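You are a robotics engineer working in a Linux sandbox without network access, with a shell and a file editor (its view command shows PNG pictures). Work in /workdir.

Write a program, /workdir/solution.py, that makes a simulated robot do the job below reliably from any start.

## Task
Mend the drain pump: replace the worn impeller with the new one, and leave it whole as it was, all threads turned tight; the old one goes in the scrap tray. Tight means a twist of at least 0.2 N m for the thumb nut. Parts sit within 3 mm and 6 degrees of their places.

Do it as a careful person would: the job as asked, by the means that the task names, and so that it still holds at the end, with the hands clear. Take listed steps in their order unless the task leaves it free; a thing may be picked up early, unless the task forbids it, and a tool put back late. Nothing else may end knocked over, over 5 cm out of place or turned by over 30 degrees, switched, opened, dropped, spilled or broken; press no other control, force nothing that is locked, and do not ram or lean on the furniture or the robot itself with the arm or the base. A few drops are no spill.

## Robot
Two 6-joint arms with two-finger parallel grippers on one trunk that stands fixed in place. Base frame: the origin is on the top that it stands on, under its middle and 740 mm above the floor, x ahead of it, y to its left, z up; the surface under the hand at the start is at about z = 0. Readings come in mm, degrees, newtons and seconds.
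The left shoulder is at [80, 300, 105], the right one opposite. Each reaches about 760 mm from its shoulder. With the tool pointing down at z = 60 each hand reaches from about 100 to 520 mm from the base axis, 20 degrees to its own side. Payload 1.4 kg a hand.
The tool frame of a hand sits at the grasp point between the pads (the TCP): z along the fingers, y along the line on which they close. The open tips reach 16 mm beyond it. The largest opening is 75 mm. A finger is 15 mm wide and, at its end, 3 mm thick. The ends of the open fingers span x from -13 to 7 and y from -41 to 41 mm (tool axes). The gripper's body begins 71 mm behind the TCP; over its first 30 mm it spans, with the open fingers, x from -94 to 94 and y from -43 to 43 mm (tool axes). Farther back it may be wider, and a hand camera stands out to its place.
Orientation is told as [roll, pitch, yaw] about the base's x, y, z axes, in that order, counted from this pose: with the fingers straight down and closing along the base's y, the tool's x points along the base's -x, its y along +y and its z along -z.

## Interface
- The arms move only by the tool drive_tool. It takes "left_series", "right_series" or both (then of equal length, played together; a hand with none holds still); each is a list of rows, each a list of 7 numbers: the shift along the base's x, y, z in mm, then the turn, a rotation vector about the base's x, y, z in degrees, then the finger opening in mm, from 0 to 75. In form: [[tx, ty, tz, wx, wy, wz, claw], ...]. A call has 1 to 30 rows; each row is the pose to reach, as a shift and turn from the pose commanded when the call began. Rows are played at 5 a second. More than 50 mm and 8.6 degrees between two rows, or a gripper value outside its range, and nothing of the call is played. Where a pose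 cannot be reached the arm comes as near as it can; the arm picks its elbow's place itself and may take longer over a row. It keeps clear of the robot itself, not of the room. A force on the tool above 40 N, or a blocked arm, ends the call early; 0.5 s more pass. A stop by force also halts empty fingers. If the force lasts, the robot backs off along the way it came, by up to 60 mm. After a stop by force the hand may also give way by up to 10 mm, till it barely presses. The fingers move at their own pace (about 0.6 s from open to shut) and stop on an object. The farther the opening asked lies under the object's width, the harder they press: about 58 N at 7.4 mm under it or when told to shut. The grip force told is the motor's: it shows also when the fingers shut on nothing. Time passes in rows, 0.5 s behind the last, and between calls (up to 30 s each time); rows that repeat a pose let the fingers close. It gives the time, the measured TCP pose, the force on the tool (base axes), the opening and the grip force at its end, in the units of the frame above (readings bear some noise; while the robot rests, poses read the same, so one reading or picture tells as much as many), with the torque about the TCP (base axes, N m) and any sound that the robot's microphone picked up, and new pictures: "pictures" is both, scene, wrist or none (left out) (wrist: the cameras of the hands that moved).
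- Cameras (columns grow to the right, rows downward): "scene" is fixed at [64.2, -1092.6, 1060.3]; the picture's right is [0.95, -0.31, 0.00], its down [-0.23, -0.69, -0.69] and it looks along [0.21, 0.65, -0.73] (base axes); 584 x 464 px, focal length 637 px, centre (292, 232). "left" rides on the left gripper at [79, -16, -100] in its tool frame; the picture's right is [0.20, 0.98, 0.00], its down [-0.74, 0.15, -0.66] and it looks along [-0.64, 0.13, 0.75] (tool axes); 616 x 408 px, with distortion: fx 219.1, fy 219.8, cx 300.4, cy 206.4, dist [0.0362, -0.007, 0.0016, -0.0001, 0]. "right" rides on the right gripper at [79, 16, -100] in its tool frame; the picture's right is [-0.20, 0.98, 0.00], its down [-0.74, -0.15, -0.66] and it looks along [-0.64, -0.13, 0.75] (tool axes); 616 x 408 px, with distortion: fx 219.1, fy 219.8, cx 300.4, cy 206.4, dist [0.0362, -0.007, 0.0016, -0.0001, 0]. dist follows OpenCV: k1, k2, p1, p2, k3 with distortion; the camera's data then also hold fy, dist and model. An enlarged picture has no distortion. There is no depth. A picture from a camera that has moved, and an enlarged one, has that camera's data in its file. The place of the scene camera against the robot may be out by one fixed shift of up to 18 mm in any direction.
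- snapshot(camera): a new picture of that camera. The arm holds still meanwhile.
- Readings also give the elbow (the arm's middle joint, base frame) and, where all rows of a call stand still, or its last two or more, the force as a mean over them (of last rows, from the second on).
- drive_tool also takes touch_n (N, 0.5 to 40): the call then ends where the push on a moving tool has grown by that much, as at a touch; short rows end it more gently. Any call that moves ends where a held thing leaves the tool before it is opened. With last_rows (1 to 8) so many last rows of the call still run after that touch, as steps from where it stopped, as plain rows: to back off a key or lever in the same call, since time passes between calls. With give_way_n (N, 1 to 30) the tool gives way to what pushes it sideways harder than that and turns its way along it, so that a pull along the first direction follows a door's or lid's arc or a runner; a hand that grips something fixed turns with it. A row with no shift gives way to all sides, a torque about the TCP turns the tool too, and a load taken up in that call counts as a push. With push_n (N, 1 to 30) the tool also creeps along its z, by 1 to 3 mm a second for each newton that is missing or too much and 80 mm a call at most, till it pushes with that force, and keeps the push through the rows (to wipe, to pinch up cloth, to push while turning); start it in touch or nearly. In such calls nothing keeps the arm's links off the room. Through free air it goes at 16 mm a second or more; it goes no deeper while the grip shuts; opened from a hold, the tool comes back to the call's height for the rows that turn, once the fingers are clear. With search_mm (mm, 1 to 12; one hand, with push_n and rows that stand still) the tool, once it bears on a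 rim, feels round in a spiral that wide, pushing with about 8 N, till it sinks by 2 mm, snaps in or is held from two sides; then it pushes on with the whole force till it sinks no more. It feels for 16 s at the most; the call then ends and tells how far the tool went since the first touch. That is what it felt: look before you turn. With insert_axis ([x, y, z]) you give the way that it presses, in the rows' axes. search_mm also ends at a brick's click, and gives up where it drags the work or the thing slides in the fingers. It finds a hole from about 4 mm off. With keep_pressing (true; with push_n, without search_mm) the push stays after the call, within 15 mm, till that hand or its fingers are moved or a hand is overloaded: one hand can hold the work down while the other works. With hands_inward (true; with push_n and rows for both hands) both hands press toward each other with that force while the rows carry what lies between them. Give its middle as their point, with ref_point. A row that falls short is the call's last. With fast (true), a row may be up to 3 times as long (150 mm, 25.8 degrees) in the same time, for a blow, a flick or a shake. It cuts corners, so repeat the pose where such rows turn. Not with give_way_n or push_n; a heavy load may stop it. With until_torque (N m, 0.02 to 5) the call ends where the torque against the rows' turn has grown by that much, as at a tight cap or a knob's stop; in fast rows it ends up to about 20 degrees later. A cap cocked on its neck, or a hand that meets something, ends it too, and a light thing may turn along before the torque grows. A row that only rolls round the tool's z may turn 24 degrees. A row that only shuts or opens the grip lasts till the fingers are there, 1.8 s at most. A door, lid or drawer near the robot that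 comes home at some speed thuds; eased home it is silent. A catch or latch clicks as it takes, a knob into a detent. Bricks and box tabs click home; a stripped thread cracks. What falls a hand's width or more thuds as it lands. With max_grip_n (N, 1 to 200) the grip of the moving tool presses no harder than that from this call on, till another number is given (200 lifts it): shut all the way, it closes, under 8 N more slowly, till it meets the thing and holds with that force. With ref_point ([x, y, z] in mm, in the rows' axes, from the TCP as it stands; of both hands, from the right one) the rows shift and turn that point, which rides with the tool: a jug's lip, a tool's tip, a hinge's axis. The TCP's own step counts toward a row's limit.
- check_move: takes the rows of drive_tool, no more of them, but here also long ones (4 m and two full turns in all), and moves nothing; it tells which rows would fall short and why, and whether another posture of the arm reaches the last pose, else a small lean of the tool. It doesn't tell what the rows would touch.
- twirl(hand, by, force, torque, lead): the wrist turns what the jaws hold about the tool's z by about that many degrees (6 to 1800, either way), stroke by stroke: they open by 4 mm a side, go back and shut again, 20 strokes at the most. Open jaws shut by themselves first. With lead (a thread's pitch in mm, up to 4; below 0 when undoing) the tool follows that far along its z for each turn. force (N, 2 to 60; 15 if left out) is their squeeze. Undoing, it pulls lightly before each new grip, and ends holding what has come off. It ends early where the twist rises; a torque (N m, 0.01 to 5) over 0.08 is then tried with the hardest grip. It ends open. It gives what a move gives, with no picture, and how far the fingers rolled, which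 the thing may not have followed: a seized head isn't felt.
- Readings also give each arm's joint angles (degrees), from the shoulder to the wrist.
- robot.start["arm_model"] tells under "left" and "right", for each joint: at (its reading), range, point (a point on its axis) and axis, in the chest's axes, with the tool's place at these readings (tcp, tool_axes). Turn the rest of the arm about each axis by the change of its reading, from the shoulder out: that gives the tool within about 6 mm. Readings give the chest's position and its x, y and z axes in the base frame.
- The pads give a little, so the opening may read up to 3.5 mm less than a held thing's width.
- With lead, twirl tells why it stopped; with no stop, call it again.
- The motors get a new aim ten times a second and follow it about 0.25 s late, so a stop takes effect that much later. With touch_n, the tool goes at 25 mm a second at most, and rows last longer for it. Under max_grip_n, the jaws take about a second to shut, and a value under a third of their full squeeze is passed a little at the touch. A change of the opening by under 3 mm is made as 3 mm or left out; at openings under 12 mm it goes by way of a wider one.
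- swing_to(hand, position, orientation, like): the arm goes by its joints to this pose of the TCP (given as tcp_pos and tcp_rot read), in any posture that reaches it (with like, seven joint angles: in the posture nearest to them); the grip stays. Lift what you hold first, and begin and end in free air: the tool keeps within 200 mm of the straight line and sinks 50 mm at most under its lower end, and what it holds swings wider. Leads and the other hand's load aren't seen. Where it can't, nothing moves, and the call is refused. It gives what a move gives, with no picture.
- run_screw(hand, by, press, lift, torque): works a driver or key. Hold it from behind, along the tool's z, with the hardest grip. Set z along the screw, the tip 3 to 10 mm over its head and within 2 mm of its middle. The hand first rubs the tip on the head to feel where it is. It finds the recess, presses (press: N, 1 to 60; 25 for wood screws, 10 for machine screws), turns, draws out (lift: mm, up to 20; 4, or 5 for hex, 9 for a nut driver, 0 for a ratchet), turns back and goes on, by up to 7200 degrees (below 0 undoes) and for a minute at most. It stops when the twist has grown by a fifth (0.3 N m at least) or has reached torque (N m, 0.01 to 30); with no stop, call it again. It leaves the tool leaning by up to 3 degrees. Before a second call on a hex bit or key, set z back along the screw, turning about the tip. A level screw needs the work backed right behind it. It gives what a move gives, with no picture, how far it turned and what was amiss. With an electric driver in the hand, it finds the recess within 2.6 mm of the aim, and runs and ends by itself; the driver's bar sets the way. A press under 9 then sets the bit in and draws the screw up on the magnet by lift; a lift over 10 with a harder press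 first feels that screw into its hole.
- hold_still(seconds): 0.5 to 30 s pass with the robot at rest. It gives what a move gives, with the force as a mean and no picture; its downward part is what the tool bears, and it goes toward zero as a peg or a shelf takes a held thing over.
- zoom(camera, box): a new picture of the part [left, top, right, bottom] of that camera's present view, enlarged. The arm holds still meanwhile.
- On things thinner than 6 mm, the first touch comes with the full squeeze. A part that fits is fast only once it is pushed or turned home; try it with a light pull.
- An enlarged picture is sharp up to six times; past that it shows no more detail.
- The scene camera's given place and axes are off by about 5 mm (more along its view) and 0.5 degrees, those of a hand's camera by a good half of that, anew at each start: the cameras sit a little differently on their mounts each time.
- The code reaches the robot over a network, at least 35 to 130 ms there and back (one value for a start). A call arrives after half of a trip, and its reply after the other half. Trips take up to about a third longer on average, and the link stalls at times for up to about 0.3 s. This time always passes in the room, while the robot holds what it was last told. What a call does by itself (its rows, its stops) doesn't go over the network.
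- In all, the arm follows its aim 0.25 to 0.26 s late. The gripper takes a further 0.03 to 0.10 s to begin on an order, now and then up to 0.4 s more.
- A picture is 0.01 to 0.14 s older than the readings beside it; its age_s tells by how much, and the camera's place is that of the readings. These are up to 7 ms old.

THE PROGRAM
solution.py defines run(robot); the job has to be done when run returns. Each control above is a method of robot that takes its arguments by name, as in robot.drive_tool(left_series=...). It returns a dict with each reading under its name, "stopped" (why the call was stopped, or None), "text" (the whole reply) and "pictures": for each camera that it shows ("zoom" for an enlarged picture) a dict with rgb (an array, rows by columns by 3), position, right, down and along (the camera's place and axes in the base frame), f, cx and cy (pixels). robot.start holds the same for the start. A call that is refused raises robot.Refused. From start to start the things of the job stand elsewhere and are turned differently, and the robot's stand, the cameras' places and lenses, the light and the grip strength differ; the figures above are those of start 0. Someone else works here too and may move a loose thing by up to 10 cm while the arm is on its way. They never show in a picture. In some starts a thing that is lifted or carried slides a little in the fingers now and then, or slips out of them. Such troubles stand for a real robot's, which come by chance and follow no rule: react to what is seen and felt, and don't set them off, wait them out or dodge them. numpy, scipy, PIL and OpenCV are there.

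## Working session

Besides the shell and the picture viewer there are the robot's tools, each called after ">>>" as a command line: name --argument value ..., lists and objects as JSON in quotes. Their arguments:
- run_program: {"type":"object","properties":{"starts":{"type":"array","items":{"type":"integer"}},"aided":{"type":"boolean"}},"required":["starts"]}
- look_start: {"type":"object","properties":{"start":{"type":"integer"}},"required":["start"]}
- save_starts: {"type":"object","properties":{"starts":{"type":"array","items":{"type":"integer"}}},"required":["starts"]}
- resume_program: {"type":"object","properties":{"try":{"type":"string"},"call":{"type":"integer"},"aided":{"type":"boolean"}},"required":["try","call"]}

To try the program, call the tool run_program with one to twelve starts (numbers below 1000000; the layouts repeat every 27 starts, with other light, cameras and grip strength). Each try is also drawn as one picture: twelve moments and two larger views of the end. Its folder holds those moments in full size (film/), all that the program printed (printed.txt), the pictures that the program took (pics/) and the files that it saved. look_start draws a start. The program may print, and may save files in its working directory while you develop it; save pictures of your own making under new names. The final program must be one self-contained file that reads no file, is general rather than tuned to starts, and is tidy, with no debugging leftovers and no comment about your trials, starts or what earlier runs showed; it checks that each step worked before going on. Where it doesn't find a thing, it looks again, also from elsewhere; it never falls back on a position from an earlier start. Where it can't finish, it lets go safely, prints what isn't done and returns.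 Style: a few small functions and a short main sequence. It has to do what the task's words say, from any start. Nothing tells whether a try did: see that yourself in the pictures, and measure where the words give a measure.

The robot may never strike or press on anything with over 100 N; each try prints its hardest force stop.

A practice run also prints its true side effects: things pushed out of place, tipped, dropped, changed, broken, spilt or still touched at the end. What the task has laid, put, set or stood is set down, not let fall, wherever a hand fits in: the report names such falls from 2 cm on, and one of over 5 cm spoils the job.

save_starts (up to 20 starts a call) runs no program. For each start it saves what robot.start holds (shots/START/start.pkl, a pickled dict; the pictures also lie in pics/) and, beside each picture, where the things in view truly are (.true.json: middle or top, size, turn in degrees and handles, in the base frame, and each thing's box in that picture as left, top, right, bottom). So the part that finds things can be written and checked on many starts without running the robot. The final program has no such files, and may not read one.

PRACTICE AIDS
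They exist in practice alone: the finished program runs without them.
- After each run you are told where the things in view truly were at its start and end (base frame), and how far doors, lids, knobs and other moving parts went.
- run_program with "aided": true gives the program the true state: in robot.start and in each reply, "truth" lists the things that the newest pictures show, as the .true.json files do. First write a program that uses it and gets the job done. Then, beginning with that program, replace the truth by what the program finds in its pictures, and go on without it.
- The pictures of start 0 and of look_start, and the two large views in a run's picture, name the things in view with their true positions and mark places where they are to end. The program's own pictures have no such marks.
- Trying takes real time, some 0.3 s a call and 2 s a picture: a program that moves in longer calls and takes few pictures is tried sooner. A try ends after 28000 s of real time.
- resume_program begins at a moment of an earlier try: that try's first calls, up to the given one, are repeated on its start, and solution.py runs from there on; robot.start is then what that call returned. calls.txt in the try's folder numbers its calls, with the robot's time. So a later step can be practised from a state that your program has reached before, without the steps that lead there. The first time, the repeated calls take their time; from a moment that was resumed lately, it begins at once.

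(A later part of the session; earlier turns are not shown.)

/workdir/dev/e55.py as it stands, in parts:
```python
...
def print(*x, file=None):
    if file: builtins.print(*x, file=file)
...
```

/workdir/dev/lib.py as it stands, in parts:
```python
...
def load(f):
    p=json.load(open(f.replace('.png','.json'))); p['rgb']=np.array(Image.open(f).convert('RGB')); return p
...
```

View /workdir/runs/056_start2053/film.png

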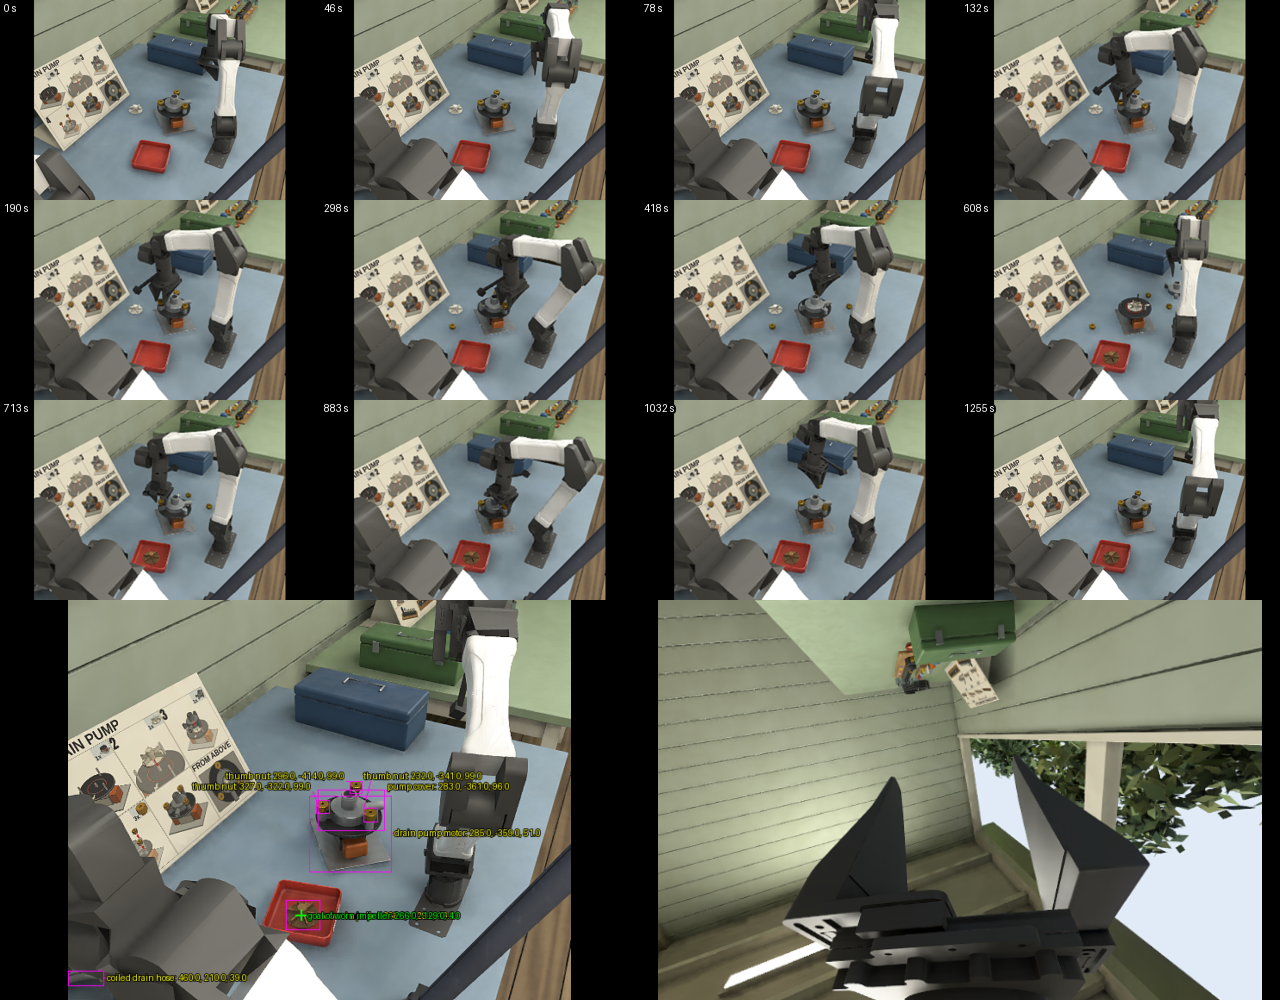

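```bash
cd /workdir; ls runs/056_start2053 runs/056_start2059 2>&1 | head -30
```

```text
ls: cannot access 'runs/056_start2059': No such file or directory
runs/056_start2053:
calls.txt
film
film.png
pics
printed.txt
solution.py
```

>>> run_program --starts '[2060,2061,2062,2063,2064,2065,2066,2067,2068,2069,2070,2071]'

```text
start 2060: the program ran to its end; ended at 1287 s after 930 calls; force stops 0; side effects: none; picture: runs/057_start2060/film.png
truly, at the start (base frame, mm): drain pump motor middle [290.0, -397.0, 51.0], turned -130.0 degrees; new impeller middle [457.0, -404.0, 12.0], turned 27.0 degrees; pump cover middle [287.0, -395.0, 96.0], turned -130.0 degrees; thumb nut middle [333.0, -433.0, 99.0], turned -130.0 degrees; thumb nut middle [300.0, -342.0, 99.0], turned -130.0 degrees; thumb nut middle [237.0, -416.0, 99.0], turned -130.0 degrees; pump scrap top [344.0, -122.0, 4.0], turned -88.0 degrees; coiled drain hose middle [410.0, 210.0, 39.0], turned -90.0 degrees; tool case middle [420.0, -830.0, 58.0], turned -2.0 degrees; scrap tray middle [344.0, -122.0, 14.0], turned -88.0 degrees
truly, at the end (base frame, mm): drain pump motor middle [284.0, -394.0, 51.0], turned -131.0 degrees; pump cover middle [282.0, -391.0, 96.0], turned -131.0 degrees; thumb nut middle [327.0, -431.0, 99.0], turned 135.0 degrees; thumb nut middle [295.0, -339.0, 99.0], turned -75.0 degrees; thumb nut middle [231.0, -413.0, 99.0], turned -49.0 degrees; worn impeller middle [352.0, -122.0, 16.0], turned -57.0 degrees; pump scrap top [344.0, -122.0, 4.0], turned -88.0 degrees; coiled drain hose middle [410.0, 210.0, 39.0], turned -90.0 degrees
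Could not park the thumb nut: the right arm stopped (stopped in row 4 (right hand): the held thing left the tool; the commanded pose is now the measured one).
Could not park the cover: the right arm stopped (stopped in row 8 (right hand): the held thing left the tool; the commanded pose is now the measured one).
Could not scrap the worn impeller: the scrap tray is not where it should be.
A thumb nut is tight, at 0.45 N m.
A thumb nut is tight, at 0.39 N m.
A thumb nut is tight, at 0.40 N m.
The pump is mended.

start 2061: the program ran to its end; ended at 1237 s after 787 calls; force stops 0; side effects: none; picture: runs/057_start2061/film.png
truly, at the start (base frame, mm): drain pump motor middle [210.0, -64.0, 51.0], turned -57.0 degrees; new impeller middle [433.0, -3.0, 12.0], turned -50.0 degrees; pump cover middle [207.0, -66.0, 96.0], turned -57.0 degrees; thumb nut middle [256.0, -33.0, 99.0], turned -57.0 degrees; thumb nut middle [159.0, -39.0, 99.0], turned -57.0 degrees; thumb nut middle [213.0, -120.0, 99.0], turned -57.0 degrees; pump scrap top [379.0, 191.0, 4.0], turned -116.0 degrees; scrap tray middle [379.0, 191.0, 14.0], turned -116.0 degrees; coiled drain hose middle [410.0, 460.0, 39.0], turned -90.0 degrees; leaflet middle [630.0, -126.0, 133.0], turned -79.0 degrees; tool case middle [420.0, -580.0, 58.0], turned -2.0 degrees
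truly, at the end (base frame, mm): drain pump motor middle [214.0, -64.0, 51.0], turned -53.0 degrees; new impeller middle [214.0, -64.0, 82.0], turned -53.0 degrees; pump cover middle [210.0, -67.0, 96.0], turned -53.0 degrees; thumb nut middle [259.0, -31.0, 99.0], turned -175.0 degrees; thumb nut middle [162.0, -42.0, 99.0], turned -53.0 degrees; thumb nut middle [220.0, -120.0, 99.0], turned -30.0 degrees; worn impeller middle [381.0, 190.0, 16.0], turned 3.0 degrees; pump scrap top [379.0, 191.0, 4.0], turned -116.0 degrees; coiled drain hose middle [410.0, 460.0, 39.0], turned -90.0 degrees; scrap tray middle [379.0, 191.0, 14.0], turned -116.0 degrees; tool case middle [420.0, -580.0, 58.0], turned -2.0 degrees
Could not mount the cover: the cover is not where it should be.
A thumb nut is tight, at 0.43 N m.
A thumb nut is tight, at 0.39 N m.
A thumb nut is tight, at 0.41 N m.
The pump is mended.

start 2062: the program ran to its end; ended at 1117 s after 746 calls; force stops 0; side effects: none; picture: runs/057_start2062/film.png
truly, at the start (base frame, mm): drain pump motor middle [302.0, 135.0, 51.0], turned 21.0 degrees; new impeller middle [458.0, 190.0, 12.0], turned 178.0 degrees; pump cover middle [304.0, 132.0, 96.0], turned 21.0 degrees; thumb nut middle [282.0, 187.0, 99.0], turned 21.0 degrees; thumb nut middle [267.0, 91.0, 99.0], turned 21.0 degrees; thumb nut middle [358.0, 127.0, 99.0], turned 21.0 degrees; pump scrap top [224.0, -88.0, 4.0], turned -29.0 degrees; leaflet middle [379.0, 359.0, 133.0], turned -2.0 degrees; scrap tray middle [224.0, -88.0, 14.0], turned -29.0 degrees
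truly, at the end (base frame, mm): drain pump motor middle [293.0, 143.0, 51.0], turned 21.0 degrees; pump cover middle [294.0, 140.0, 96.0], turned 21.0 degrees; thumb nut middle [272.0, 195.0, 99.0], turned 27.0 degrees; thumb nut middle [258.0, 99.0, 99.0], turned 68.0 degrees; thumb nut middle [348.0, 134.0, 99.0], turned -139.0 degrees; worn impeller middle [226.0, -89.0, 16.0], turned 1.0 degrees; pump scrap top [224.0, -88.0, 4.0], turned -29.0 degrees; leaflet middle [379.0, 359.0, 133.0], turned -2.0 degrees; scrap tray middle [224.0, -88.0, 14.0], turned -29.0 degrees
A thumb nut is tight, at 0.40 N m.
A thumb nut is tight, at 0.41 N m.
A thumb nut is tight, at 0.43 N m.
The pump is mended.

start 2063: the program ran to its end; ended at 1184 s after 762 calls; force stops 0; side effects: none; picture: runs/057_start2063/film.png
truly, at the start (base frame, mm): drain pump motor middle [389.0, -287.0, 51.0], turned -89.0 degrees; new impeller middle [415.0, -478.0, 12.0], turned -22.0 degrees; pump cover middle [385.0, -287.0, 96.0], turned -89.0 degrees; thumb nut middle [445.0, -286.0, 99.0], turned -89.0 degrees; thumb nut middle [360.0, -239.0, 99.0], turned -89.0 degrees; thumb nut middle [361.0, -336.0, 99.0], turned -89.0 degrees; worn impeller middle [389.0, -287.0, 82.0], turned -89.0 degrees; pump scrap top [365.0, -61.0, 4.0], turned -81.0 degrees; coiled drain hose middle [460.0, 210.0, 39.0], turned -90.0 degrees; scrap tray middle [365.0, -61.0, 14.0], turned -81.0 degrees; leaflet middle [708.0, -359.0, 133.0], turned -94.0 degrees
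truly, at the end (base frame, mm): drain pump motor middle [383.0, -285.0, 51.0], turned -91.0 degrees; pump cover middle [378.0, -284.0, 96.0], turned -91.0 degrees; thumb nut middle [439.0, -285.0, 99.0], turned -13.0 degrees; thumb nut middle [355.0, -236.0, 99.0], turned -162.0 degrees; thumb nut middle [354.0, -333.0, 99.0], turned -53.0 degrees; worn impeller middle [370.0, -62.0, 16.0], turned -51.0 degrees; pump scrap top [365.0, -61.0, 4.0], turned -81.0 degrees; coiled drain hose middle [460.0, 210.0, 39.0], turned -90.0 degrees; scrap tray middle [365.0, -61.0, 14.0], turned -81.0 degrees
A thumb nut is tight, at 0.40 N m.
A thumb nut is tight, at 0.39 N m.
A thumb nut is tight, at 0.39 N m.
The pump is mended.

start 2064: the program ran to its end; ended at 1305 s after 895 calls; force stops 0; side effects: none; picture: runs/057_start2064/film.png
truly, at the start (base frame, mm): drain pump motor middle [240.0, -88.0, 51.0], turned -55.0 degrees; new impeller middle [366.0, -333.0, 12.0], turned -79.0 degrees; pump cover middle [237.0, -90.0, 96.0], turned -55.0 degrees; thumb nut middle [286.0, -56.0, 99.0], turned -55.0 degrees; thumb nut middle [189.0, -64.0, 99.0], turned -55.0 degrees; thumb nut middle [245.0, -144.0, 99.0], turned -55.0 degrees; pump scrap top [475.0, -25.0, 4.0], turned -69.0 degrees; coiled drain hose middle [460.0, 410.0, 39.0], turned -90.0 degrees; scrap tray middle [475.0, -25.0, 14.0], turned -69.0 degrees; leaflet middle [692.0, -130.0, 133.0], turned -96.0 degrees; tool case middle [470.0, -630.0, 58.0], turned -2.0 degrees
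truly, at the end (base frame, mm): drain pump motor middle [228.0, -90.0, 51.0], turned -62.0 degrees; new impeller middle [228.0, -89.0, 82.0], turned -3.0 degrees; pump cover middle [224.0, -91.0, 96.0], turned -62.0 degrees; thumb nut middle [277.0, -64.0, 99.0], turned -96.0 degrees; thumb nut middle [180.0, -60.0, 99.0], turned -138.0 degrees; worn impeller middle [470.0, -25.0, 16.0], turned -39.0 degrees; pump scrap top [475.0, -25.0, 4.0], turned -69.0 degrees; coiled drain hose middle [460.0, 410.0, 39.0], turned -90.0 degrees
Could not scrap the worn impeller: the scrap tray is not where it should be.
A thumb nut is tight, at 0.39 N m.
Could not mount the thumb nut: the thumb nut is not where it should be.
A thumb nut is tight, at 0.42 N m.
A thumb nut is tight, at 0.39 N m.
The pump is mended.

start 2065: the program ran to its end; ended at 1218 s after 853 calls; force stops 0; side effects: none; picture: runs/057_start2065/film.png
truly, at the start (base frame, mm): drain pump motor middle [202.0, 23.0, 51.0], turned -162.0 degrees; new impeller middle [167.0, -186.0, 12.0], turned 140.0 degrees; pump cover middle [201.0, 26.0, 96.0], turned -162.0 degrees; thumb nut middle [220.0, -30.0, 99.0], turned -162.0 degrees; thumb nut middle [239.0, 65.0, 99.0], turned -162.0 degrees; thumb nut middle [147.0, 34.0, 99.0], turned -162.0 degrees; pump scrap top [425.0, 126.0, 4.0], turned -120.0 degrees; leaflet middle [425.0, -332.0, 133.0], turned -126.0 degrees; scrap tray middle [425.0, 126.0, 14.0], turned -120.0 degrees; coiled drain hose middle [686.0, 247.0, 39.0], turned -135.0 degrees; tool case middle [-42.0, -495.0, 58.0], turned -47.0 degrees
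truly, at the end (base frame, mm): drain pump motor middle [200.0, 22.0, 51.0], turned -162.0 degrees; pump cover middle [199.0, 26.0, 96.0], turned -162.0 degrees; thumb nut middle [218.0, -31.0, 99.0], turned -90.0 degrees; thumb nut middle [237.0, 64.0, 99.0], turned 166.0 degrees; thumb nut middle [145.0, 33.0, 99.0], turned -59.0 degrees; worn impeller middle [427.0, 123.0, 16.0], turned -120.0 degrees; pump scrap top [425.0, 126.0, 4.0], turned -120.0 degrees; leaflet middle [425.0, -332.0, 133.0], turned -126.0 degrees; scrap tray middle [425.0, 126.0, 14.0], turned -120.0 degrees
A thumb nut is tight, at 0.41 N m.
A thumb nut is tight, at 0.54 N m.
A thumb nut is tight, at 0.42 N m.
The pump is mended.

start 2066: the program ran to its end; ended at 1263 s after 865 calls; force stops 0; side effects: none; picture: runs/057_start2066/film.png
truly, at the start (base frame, mm): drain pump motor middle [368.0, -318.0, 51.0], turned -118.0 degrees; new impeller middle [419.0, -577.0, 12.0], turned 163.0 degrees; pump cover middle [365.0, -317.0, 96.0], turned -118.0 degrees; thumb nut middle [418.0, -344.0, 99.0], turned -118.0 degrees; thumb nut middle [366.0, -262.0, 99.0], turned -118.0 degrees; thumb nut middle [321.0, -348.0, 99.0], turned -118.0 degrees; pump scrap top [307.0, -112.0, 4.0], turned -121.0 degrees; coiled drain hose middle [460.0, 210.0, 39.0], turned -90.0 degrees; tool case middle [470.0, -830.0, 58.0], turned -2.0 degrees; scrap tray middle [307.0, -112.0, 14.0], turned -121.0 degrees
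truly, at the end (base frame, mm): drain pump motor middle [366.0, -319.0, 51.0], turned -117.0 degrees; new impeller middle [366.0, -319.0, 82.0], turned -177.0 degrees; pump cover middle [364.0, -317.0, 96.0], turned -117.0 degrees; thumb nut middle [416.0, -344.0, 99.0], turned -136.0 degrees; thumb nut middle [364.0, -263.0, 99.0], turned -32.0 degrees; thumb nut middle [319.0, -349.0, 99.0], turned -117.0 degrees; worn impeller middle [305.0, -112.0, 16.0], turned -64.0 degrees; pump scrap top [307.0, -112.0, 4.0], turned -121.0 degrees; coiled drain hose middle [460.0, 210.0, 39.0], turned -90.0 degrees
Could not park the thumb nut: the right arm stopped (stopped in row 5 (right hand): the held thing left the tool; the commanded pose is now the measured one).
Could not mount the cover: the right arm stopped (stopped in row 5 (right hand): the held thing left the tool; the commanded pose is now the measured one).
A thumb nut is tight, at 0.48 N m.
A thumb nut is tight, at 0.42 N m.
A thumb nut is tight, at 0.40 N m.
The pump is mended.

start 2067: the program ran to its end; ended at 1184 s after 749 calls; force stops 0; side effects: none; picture: runs/057_start2067/film.png
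truly, at the start (base frame, mm): drain pump motor middle [211.0, -102.0, 51.0], turned -82.0 degrees; new impeller middle [243.0, -465.0, 12.0], turned -163.0 degrees; pump cover middle [207.0, -102.0, 96.0], turned -82.0 degrees; thumb nut middle [266.0, -94.0, 99.0], turned -82.0 degrees; thumb nut middle [177.0, -57.0, 99.0], turned -82.0 degrees; thumb nut middle [189.0, -153.0, 99.0], turned -82.0 degrees; worn impeller middle [211.0, -102.0, 82.0], turned -82.0 degrees; pump scrap top [387.0, -217.0, 4.0], turned -20.0 degrees; coiled drain hose middle [360.0, 310.0, 39.0], turned -90.0 degrees; scrap tray middle [387.0, -217.0, 14.0], turned -20.0 degrees; leaflet middle [600.0, -229.0, 133.0], turned -86.0 degrees; tool case middle [370.0, -730.0, 58.0], turned -2.0 degrees
truly, at the end (base frame, mm): drain pump motor middle [210.0, -102.0, 51.0], turned -81.0 degrees; new impeller middle [210.0, -102.0, 82.0], turned -141.0 degrees; pump cover middle [206.0, -102.0, 96.0], turned -82.0 degrees; thumb nut middle [266.0, -93.0, 99.0], turned -145.0 degrees; thumb nut middle [175.0, -58.0, 99.0], turned 175.0 degrees; thumb nut middle [190.0, -154.0, 99.0], turned -59.0 degrees; worn impeller middle [386.0, -218.0, 16.0], turned -136.0 degrees; pump scrap top [387.0, -217.0, 4.0], turned -20.0 degrees; coiled drain hose middle [360.0, 310.0, 39.0], turned -90.0 degrees; scrap tray middle [387.0, -217.0, 14.0], turned -20.0 degrees; leaflet middle [600.0, -229.0, 133.0], turned -86.0 degrees
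A thumb nut is tight, at 0.39 N m.
A thumb nut is tight, at 0.43 N m.
A thumb nut is tight, at 0.39 N m.
The pump is mended.

start 2068: the program ran to its end; ended at 1199 s after 768 calls; force stops 0; side effects: none; picture: runs/057_start2068/film.png
truly, at the start (base frame, mm): drain pump motor middle [234.0, -61.0, 51.0], turned 17.0 degrees; new impeller middle [458.0, 137.0, 12.0], turned 107.0 degrees; pump cover middle [235.0, -64.0, 96.0], turned 17.0 degrees; thumb nut middle [218.0, -7.0, 99.0], turned 17.0 degrees; thumb nut middle [196.0, -102.0, 99.0], turned 17.0 degrees; thumb nut middle [289.0, -74.0, 99.0], turned 17.0 degrees; pump scrap top [302.0, 163.0, 4.0], turned 19.0 degrees; leaflet middle [382.0, 382.0, 133.0], turned 2.0 degrees; scrap tray middle [302.0, 163.0, 14.0], turned 19.0 degrees
truly, at the end (base frame, mm): drain pump motor middle [233.0, -64.0, 51.0], turned 18.0 degrees; new impeller middle [233.0, -64.0, 82.0], turned 78.0 degrees; pump cover middle [233.0, -68.0, 96.0], turned 18.0 degrees; thumb nut middle [216.0, -11.0, 99.0], turned 12.0 degrees; thumb nut middle [195.0, -106.0, 99.0], turned -113.0 degrees; thumb nut middle [287.0, -76.0, 99.0], turned -135.0 degrees; worn impeller middle [302.0, 164.0, 16.0], turned 18.0 degrees; pump scrap top [302.0, 163.0, 4.0], turned 19.0 degrees; leaflet middle [382.0, 382.0, 133.0], turned 2.0 degrees; scrap tray middle [302.0, 163.0, 14.0], turned 19.0 degrees
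A thumb nut is tight, at 0.46 N m.
A thumb nut is tight, at 0.41 N m.
Could not mount the thumb nut: the thumb nut is not where it should be.
A thumb nut is tight, at 0.40 N m.
The pump is mended.

start 2069: the program ran to its end; ended at 1107 s after 726 calls; force stops 0; side effects: none; picture: runs/057_start2069/film.png
truly, at the start (base frame, mm): drain pump motor middle [329.0, -281.0, 51.0], turned -96.0 degrees; new impeller middle [310.0, -444.0, 12.0], turned -39.0 degrees; pump cover middle [326.0, -281.0, 96.0], turned -96.0 degrees; thumb nut middle [385.0, -287.0, 99.0], turned -96.0 degrees; thumb nut middle [307.0, -230.0, 99.0], turned -96.0 degrees; thumb nut middle [296.0, -326.0, 99.0], turned -96.0 degrees; pump scrap top [397.0, -58.0, 4.0], turned -94.0 degrees; coiled drain hose middle [460.0, 210.0, 39.0], turned -90.0 degrees; scrap tray middle [397.0, -58.0, 14.0], turned -94.0 degrees; leaflet middle [622.0, -405.0, 133.0], turned -102.0 degrees
truly, at the end (base frame, mm): drain pump motor middle [320.0, -281.0, 51.0], turned -97.0 degrees; new impeller middle [320.0, -281.0, 82.0], turned -37.0 degrees; pump cover middle [316.0, -281.0, 96.0], turned -98.0 degrees; thumb nut middle [376.0, -288.0, 99.0], turned -138.0 degrees; thumb nut middle [299.0, -229.0, 99.0], turned -60.0 degrees; thumb nut middle [287.0, -326.0, 99.0], turned -76.0 degrees; worn impeller middle [394.0, -59.0, 16.0], turned -33.0 degrees; pump scrap top [397.0, -58.0, 4.0], turned -94.0 degrees; coiled drain hose middle [460.0, 210.0, 39.0], turned -90.0 degrees; scrap tray middle [397.0, -58.0, 14.0], turned -94.0 degrees
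A thumb nut is tight, at 0.41 N m.
A thumb nut is tight, at 0.39 N m.
A thumb nut is tight, at 0.44 N m.
The pump is mended.

start 2070: the program ran to its end; ended at 1220 s after 778 calls; force stops 0; side effects: none; picture: runs/057_start2070/film.png
truly, at the start (base frame, mm): drain pump motor middle [238.0, -155.0, 51.0], turned -87.0 degrees; new impeller middle [360.0, -432.0, 12.0], turned 119.0 degrees; pump cover middle [234.0, -155.0, 96.0], turned -87.0 degrees; thumb nut middle [293.0, -152.0, 99.0], turned -87.0 degrees; thumb nut middle [207.0, -108.0, 99.0], turned -87.0 degrees; thumb nut middle [212.0, -205.0, 99.0], turned -87.0 degrees; pump scrap top [441.0, -242.0, 4.0], turned 107.0 degrees; coiled drain hose middle [410.0, 310.0, 39.0], turned -90.0 degrees; scrap tray middle [441.0, -242.0, 14.0], turned 107.0 degrees; leaflet middle [672.0, -241.0, 133.0], turned -90.0 degrees; tool case middle [420.0, -730.0, 58.0], turned -2.0 degrees
truly, at the end (base frame, mm): drain pump motor middle [227.0, -161.0, 51.0], turned -90.0 degrees; new impeller middle [227.0, -161.0, 82.0], turned -150.0 degrees; pump cover middle [223.0, -161.0, 96.0], turned -91.0 degrees; thumb nut middle [283.0, -162.0, 99.0], turned -166.0 degrees; thumb nut middle [200.0, -112.0, 99.0], turned -33.0 degrees; thumb nut middle [199.0, -209.0, 99.0], turned -113.0 degrees; worn impeller middle [439.0, -244.0, 16.0], turned -103.0 degrees; pump scrap top [441.0, -242.0, 4.0], turned 107.0 degrees; coiled drain hose middle [410.0, 310.0, 39.0], turned -90.0 degrees; scrap tray middle [441.0, -242.0, 14.0], turned 107.0 degrees
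Could not mount the cover: the cover is not where it should be.
A thumb nut is tight, at 0.40 N m.
A thumb nut is tight, at 0.40 N m.
A thumb nut is tight, at 0.43 N m.
The pump is mended.

start 2071: the program ran to its end; ended at 1211 s after 790 calls; force stops 0; side effects: none; picture: runs/057_start2071/film.png
truly, at the start (base frame, mm): drain pump motor middle [345.0, -144.0, 51.0], turned -149.0 degrees; new impeller middle [300.0, 79.0, 12.0], turned 113.0 degrees; pump cover middle [343.0, -141.0, 96.0], turned -149.0 degrees; thumb nut middle [374.0, -192.0, 99.0], turned -149.0 degrees; thumb nut middle [372.0, -95.0, 99.0], turned -149.0 degrees; thumb nut middle [289.0, -145.0, 99.0], turned -149.0 degrees; worn impeller middle [345.0, -144.0, 82.0], turned -149.0 degrees; pump scrap top [567.0, 34.0, 4.0], turned 97.0 degrees; leaflet middle [352.0, -363.0, 133.0], turned -179.0 degrees; scrap tray middle [567.0, 34.0, 14.0], turned 97.0 degrees
truly, at the end (base frame, mm): drain pump motor middle [341.0, -145.0, 51.0], turned -151.0 degrees; new impeller middle [341.0, -145.0, 82.0], turned 89.0 degrees; pump cover middle [339.0, -141.0, 96.0], turned -151.0 degrees; thumb nut middle [368.0, -194.0, 99.0], turned -140.0 degrees; thumb nut middle [370.0, -97.0, 99.0], turned -111.0 degrees; thumb nut middle [285.0, -143.0, 99.0], turned 129.0 degrees; worn impeller middle [572.0, 31.0, 16.0], turned -113.0 degrees; pump scrap top [567.0, 34.0, 4.0], turned 97.0 degrees; leaflet middle [352.0, -363.0, 133.0], turned -179.0 degrees
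A thumb nut is tight, at 0.39 N m.
A thumb nut is tight, at 0.39 N m.
A thumb nut is tight, at 0.39 N m.
The pump is mended.
```

```bash
cd /workdir; cmp solution.py /tmp/final_056.py && cmp solution.py runs/057_start2064/solution.py && echo same; ls runs/057_start2064/film; ls runs/057_start2064/pics | grep png | tail -12; tail -15 runs/057_start2064/calls.txt | cut -c1-200
```

```text
same
00_0s.png
01_64s.png
02_86s.png
03_164s.png
04_232s.png
05_331s.png
06_464s.png
07_625s.png
08_814s.png
09_995s.png
10_1167s.png
11_1305s.png
872_zoom.png
880_zoom.png
887_zoom.png
894_zoom.png
901_zoom.png
908_zoom.png
915_zoom.png
922_zoom.png
929_zoom.png
938_zoom.png
942_zoom.png
943_zoom.png
881 1284.3 s drive_tool
882 1285.2 s drive_tool
883 1286.0 s drive_tool
884 1287.0 s drive_tool
885 1287.9 s drive_tool
886 1288.7 s drive_tool
887 1289.6 s drive_tool
888 1291.0 s drive_tool
889 1291.0 s zoom
890 1292.9 s drive_tool
891 1297.3 s drive_tool
892 1297.3 s zoom
893 1298.9 s zoom
894 1303.3 s drive_tool
895 1305.3 s drive_tool
```

View /workdir/runs/057_start2064/film.png

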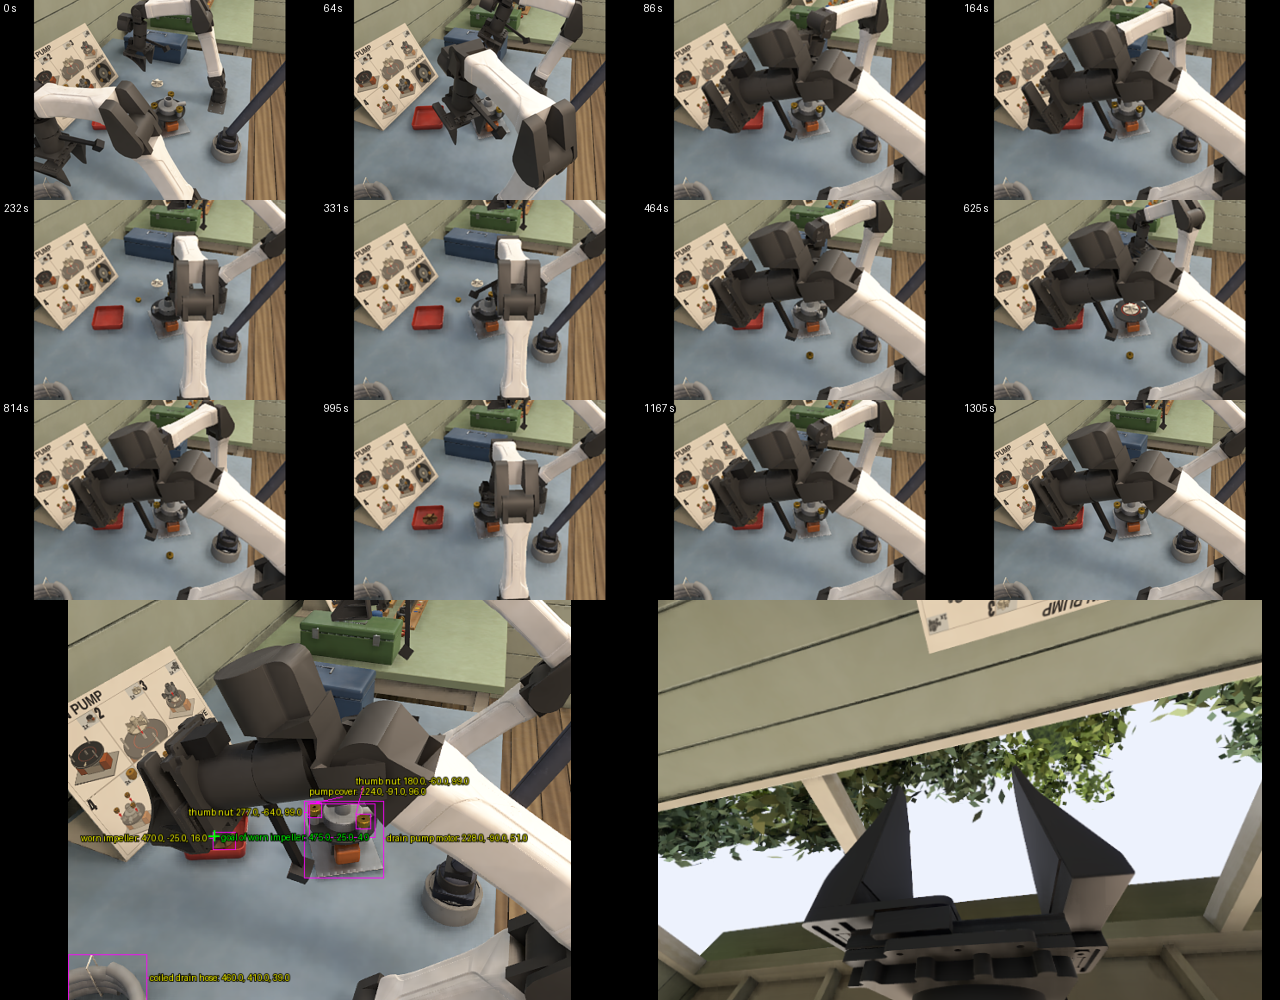

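```bash
cd /workdir && python3 - <<'E'
import json, glob, numpy as np
from PIL import Image, ImageDraw
def last(run, n):
    fs = sorted(glob.glob(f'runs/{run}/pics/*_zoom.png'), key=lambda f:int(f.split('/')[-1].split('_')[0]))
    return fs[-n:]
sel = [last('057_start2064',4)[i] for i in (0,1,3)] + [last(r,3)[0] for r in ('057_start2060','057_start2066')] + [last('057_start2060',1)[0]]
M = Image.new('RGB',(3*500,2*332))
for i,f in enumerate(sel):
    im = Image.open(f).convert('RGB').resize((500,332)); ImageDraw.Draw(im).text((4,4), f[5:], fill='yellow')
    M.paste(im,(500*(i%3),332*(i//3)))
    j=json.load(open(f[:-4]+'.json')); print(f, {k:np.round(v,2).tolist() for k,v in j.items() if k in('position','along')})
M.save('/tmp/m.png')
E
```

```text
runs/057_start2064/pics/929_zoom.png {'position': [142.5, -169.7, 204.1], 'along': [0.71, 0.08, -0.7]}
runs/057_start2064/pics/938_zoom.png {'position': [141.6, -170.7, 203.7], 'along': [0.71, 0.08, -0.7]}
runs/057_start2064/pics/943_zoom.png {'position': [376.7, -95.0, 146.3], 'along': [0.76, 0.44, -0.48]}
runs/057_start2060/pics/980_zoom.png {'position': [177.1, -490.7, 201.7], 'along': [0.41, 0.61, -0.68]}
runs/057_start2066/pics/912_zoom.png {'position': [306.2, -442.4, 198.4], 'along': [0.13, 0.74, -0.66]}
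runs/057_start2060/pics/984_zoom.png {'position': [258.1, -151.3, 168.7], 'along': [0.73, 0.24, -0.64]}
```

View /tmp/m.png

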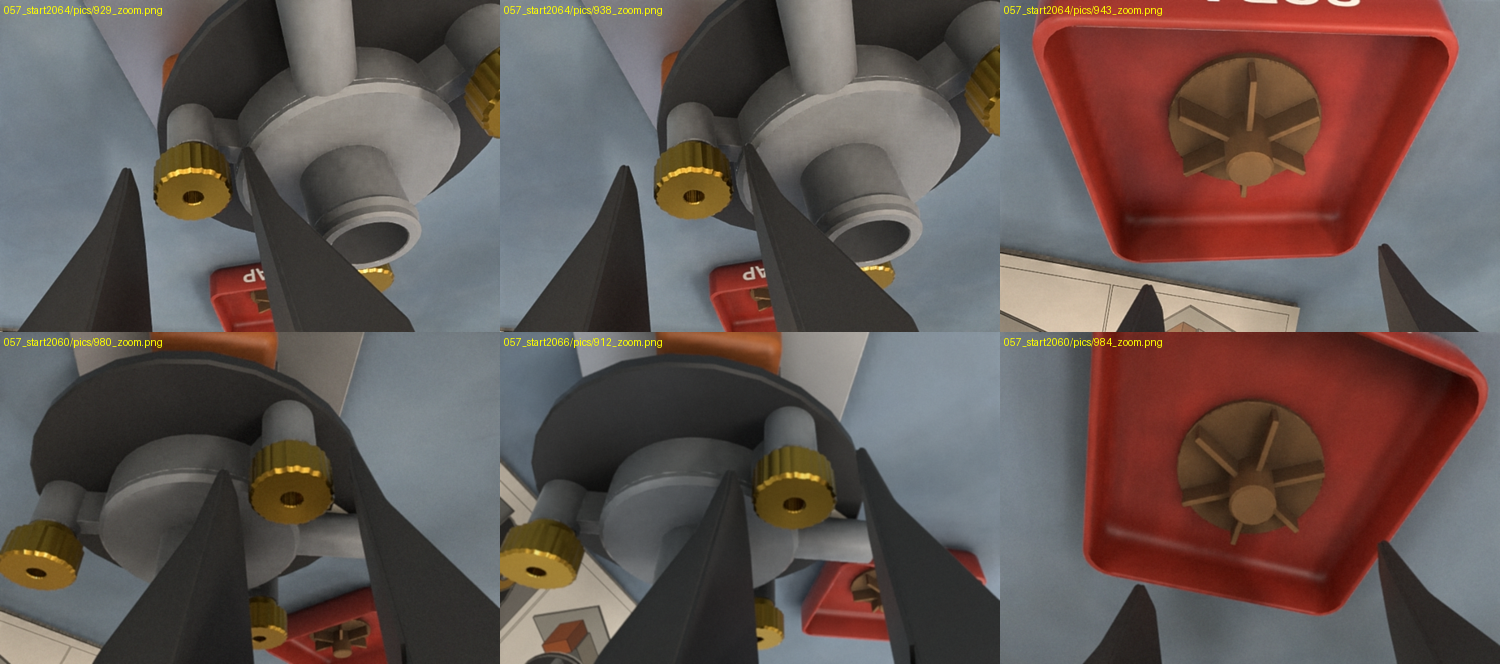

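```bash
cd /workdir && python3 - <<'E'
import glob, json, numpy as np
from PIL import Image, ImageDraw
pumps = {'056_start2049':(278,31),'056_start2052':(246,-269),'056_start2054':(215,-114),'057_start2060':(284,-394),'057_start2062':(293,143),'057_start2063':(383,-285),'057_start2065':(200,22)}
M = Image.new('RGB',(4*400,2*265))
for i,(run,p) in enumerate(pumps.items()):
    fs = sorted(glob.glob(f'runs/{run}/pics/*_zoom.png'), key=lambda f:int(f.split('/')[-1].split('_')[0]))
    best=None
    for f in fs[len(fs)//3:]:
        j=json.load(open(f[:-4]+'.json')); d=np.array([*p,80])-j['position']
        z=d@j['along']
        if z<50 or z>300: continue
        u,v=d@j['right']/z*j['f']+j['cx'], d@j['down']/z*j['f']+j['cy']
        a=np.asarray(Image.open(f).convert('RGB')).astype(int); r=int(24/z*j['f'])
        if not(r<u<a.shape[1]-r and r<v<a.shape[0]-r): continue
        c=a[int(v)-r:int(v)+r,int(u)-r:int(u)+r]
        if ((c.min(2)>150)&(np.ptp(c,axis=2)<45)).mean()>0.35 and ((a[...,0]>1.6*a[...,1])&(a[...,0]>90)&(a[...,1]<1.3*a[...,2]+10)).mean()>0.004:
            if best and int(f.split('/')[-1].split('_')[0])-int(best.split('/')[-1].split('_')[0])>90: break
            best=f
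    if best:
        im=Image.open(best).convert('RGB').resize((400,265)); ImageDraw.Draw(im).text((4,4),best[5:],fill='yellow'); M.paste(im,(400*(i%4),265*(i//4)))
    print(run,best)
M.save('/tmp/m.png')
E
awk 'length>120' solution.py; grep -n 'DEV\|note(\|trace(\|mark(\|truth\|open(\|pickle\|# dev' solution.py; echo tidy-checked
```

```text
056_start2049 runs/056_start2049/pics/402_zoom.png
056_start2052 None
056_start2054 runs/056_start2054/pics/383_zoom.png
057_start2060 None
057_start2062 runs/057_start2062/pics/375_zoom.png
057_start2063 None
057_start2065 runs/057_start2065/pics/520_zoom.png
tidy-checked
```

View /tmp/m.png

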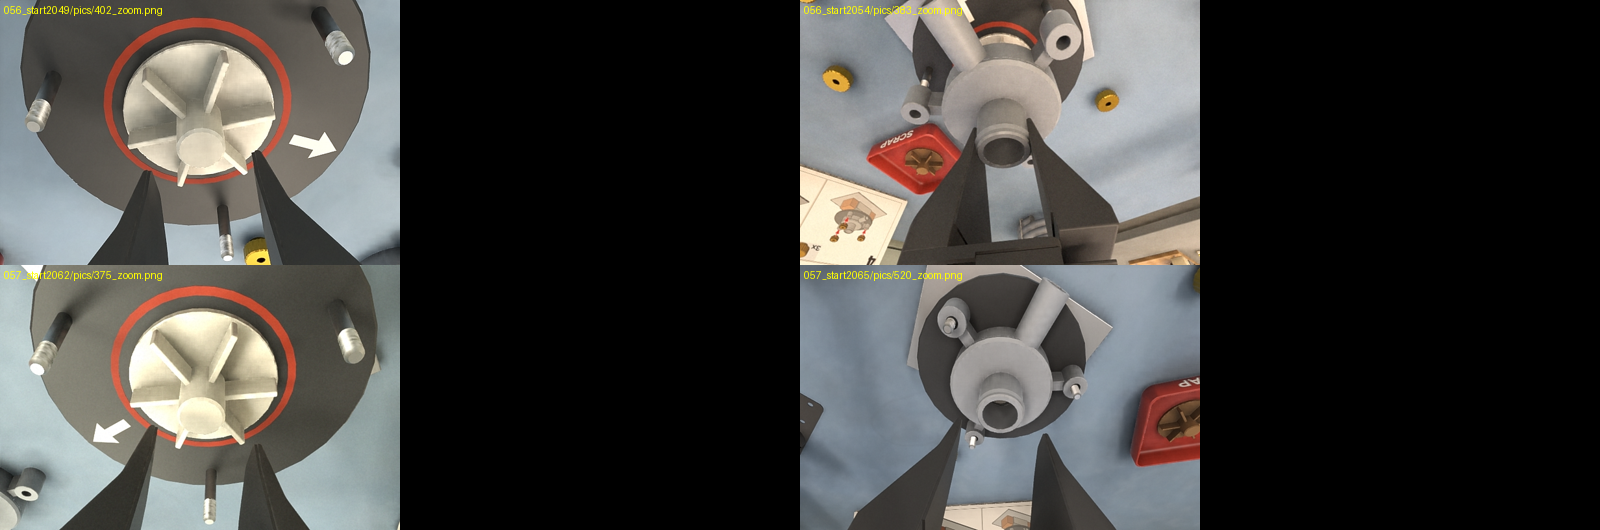

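```bash
cd /workdir && python3 - <<'E'
import glob, json, numpy as np
from PIL import Image, ImageDraw
pumps = {'056_start2052':(246,-269),'057_start2060':(284,-394),'057_start2063':(383,-285),'057_start2065':(200,22)}
M = Image.new('RGB',(4*400,265))
num=lambda f:int(f.split('/')[-1].split('_')[0])
for i,(run,p) in enumerate(pumps.items()):
    best=None
    for f in sorted(glob.glob(f'runs/{run}/pics/*_zoom.png'), key=num):
        j=json.load(open(f[:-4]+'.json')); d=np.array([*p,75])-j['position']; z=d@j['along']
        if not 50<z<250: continue
        u,v=d@j['right']/z*j['f']+j['cx'], d@j['down']/z*j['f']+j['cy']
        a=np.asarray(Image.open(f).convert('RGB')).astype(int); r=int(45/z*j['f'])
        if not(0<u<a.shape[1] and 0<v<a.shape[0]): continue
        c=a[max(int(v)-r,0):int(v)+r,max(int(u)-r,0):int(u)+r]
        red=((c[...,0]>1.7*c[...,1])&(c[...,0]>70)&(c[...,1]<1.3*c[...,2]+8)).mean()
        dark=(c.max(2)<95).mean()
        if 0.05<red<0.13 and dark>0.2 and z<200 and r>120: best=f
    print(run,best)
    if best:
        im=Image.open(best).convert('RGB').resize((400,265)); ImageDraw.Draw(im).text((4,4),best[5:],fill='yellow'); M.paste(im,(400*i,0))
M.save('/tmp/m.png')
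E
```

```text
056_start2052 runs/056_start2052/pics/360_zoom.png
057_start2060 runs/057_start2060/pics/431_zoom.png
057_start2063 None
057_start2065 runs/057_start2065/pics/366_zoom.png
```

View /tmp/m.png

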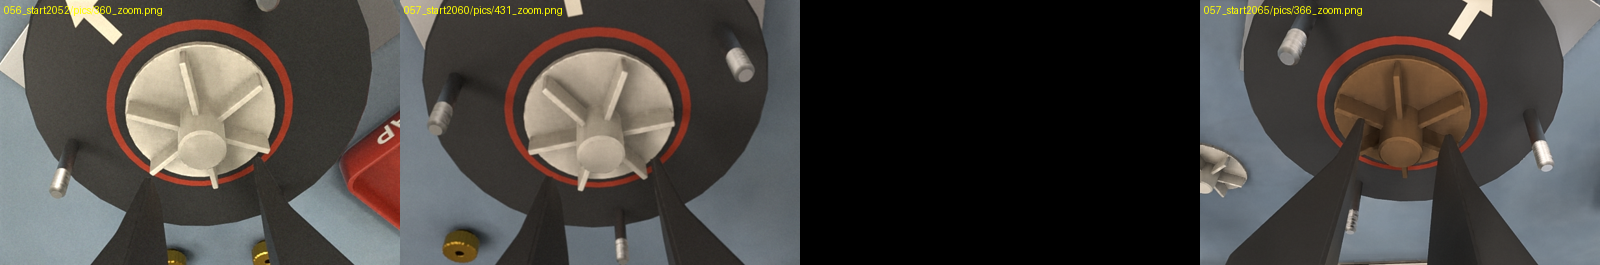

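```bash
cd /workdir && python3 - <<'E'
import glob
from PIL import Image, ImageDraw
num=lambda f:int(f.split('/')[-1].split('_')[0])
M = Image.new('RGB',(8*200,4*132))
for k,(run,lo,hi) in enumerate((('057_start2063',330,440),('057_start2065',420,520))):
    fs=[f for f in sorted(glob.glob(f'runs/{run}/pics/*_zoom.png'), key=num) if lo<=num(f)<=hi]
    for i in range(16):
        f=fs[i*(len(fs)-1)//15]; im=Image.open(f).convert('RGB').resize((200,132))
        ImageDraw.Draw(im).text((2,2),f'{run[-4:]} {num(f)}',fill='yellow'); M.paste(im,(200*(i%8),132*(2*k+i//8)))
M.save('/tmp/m.png')
E
cmp solution.py /tmp/final_056.py && echo unchanged
```

```text
unchanged
```

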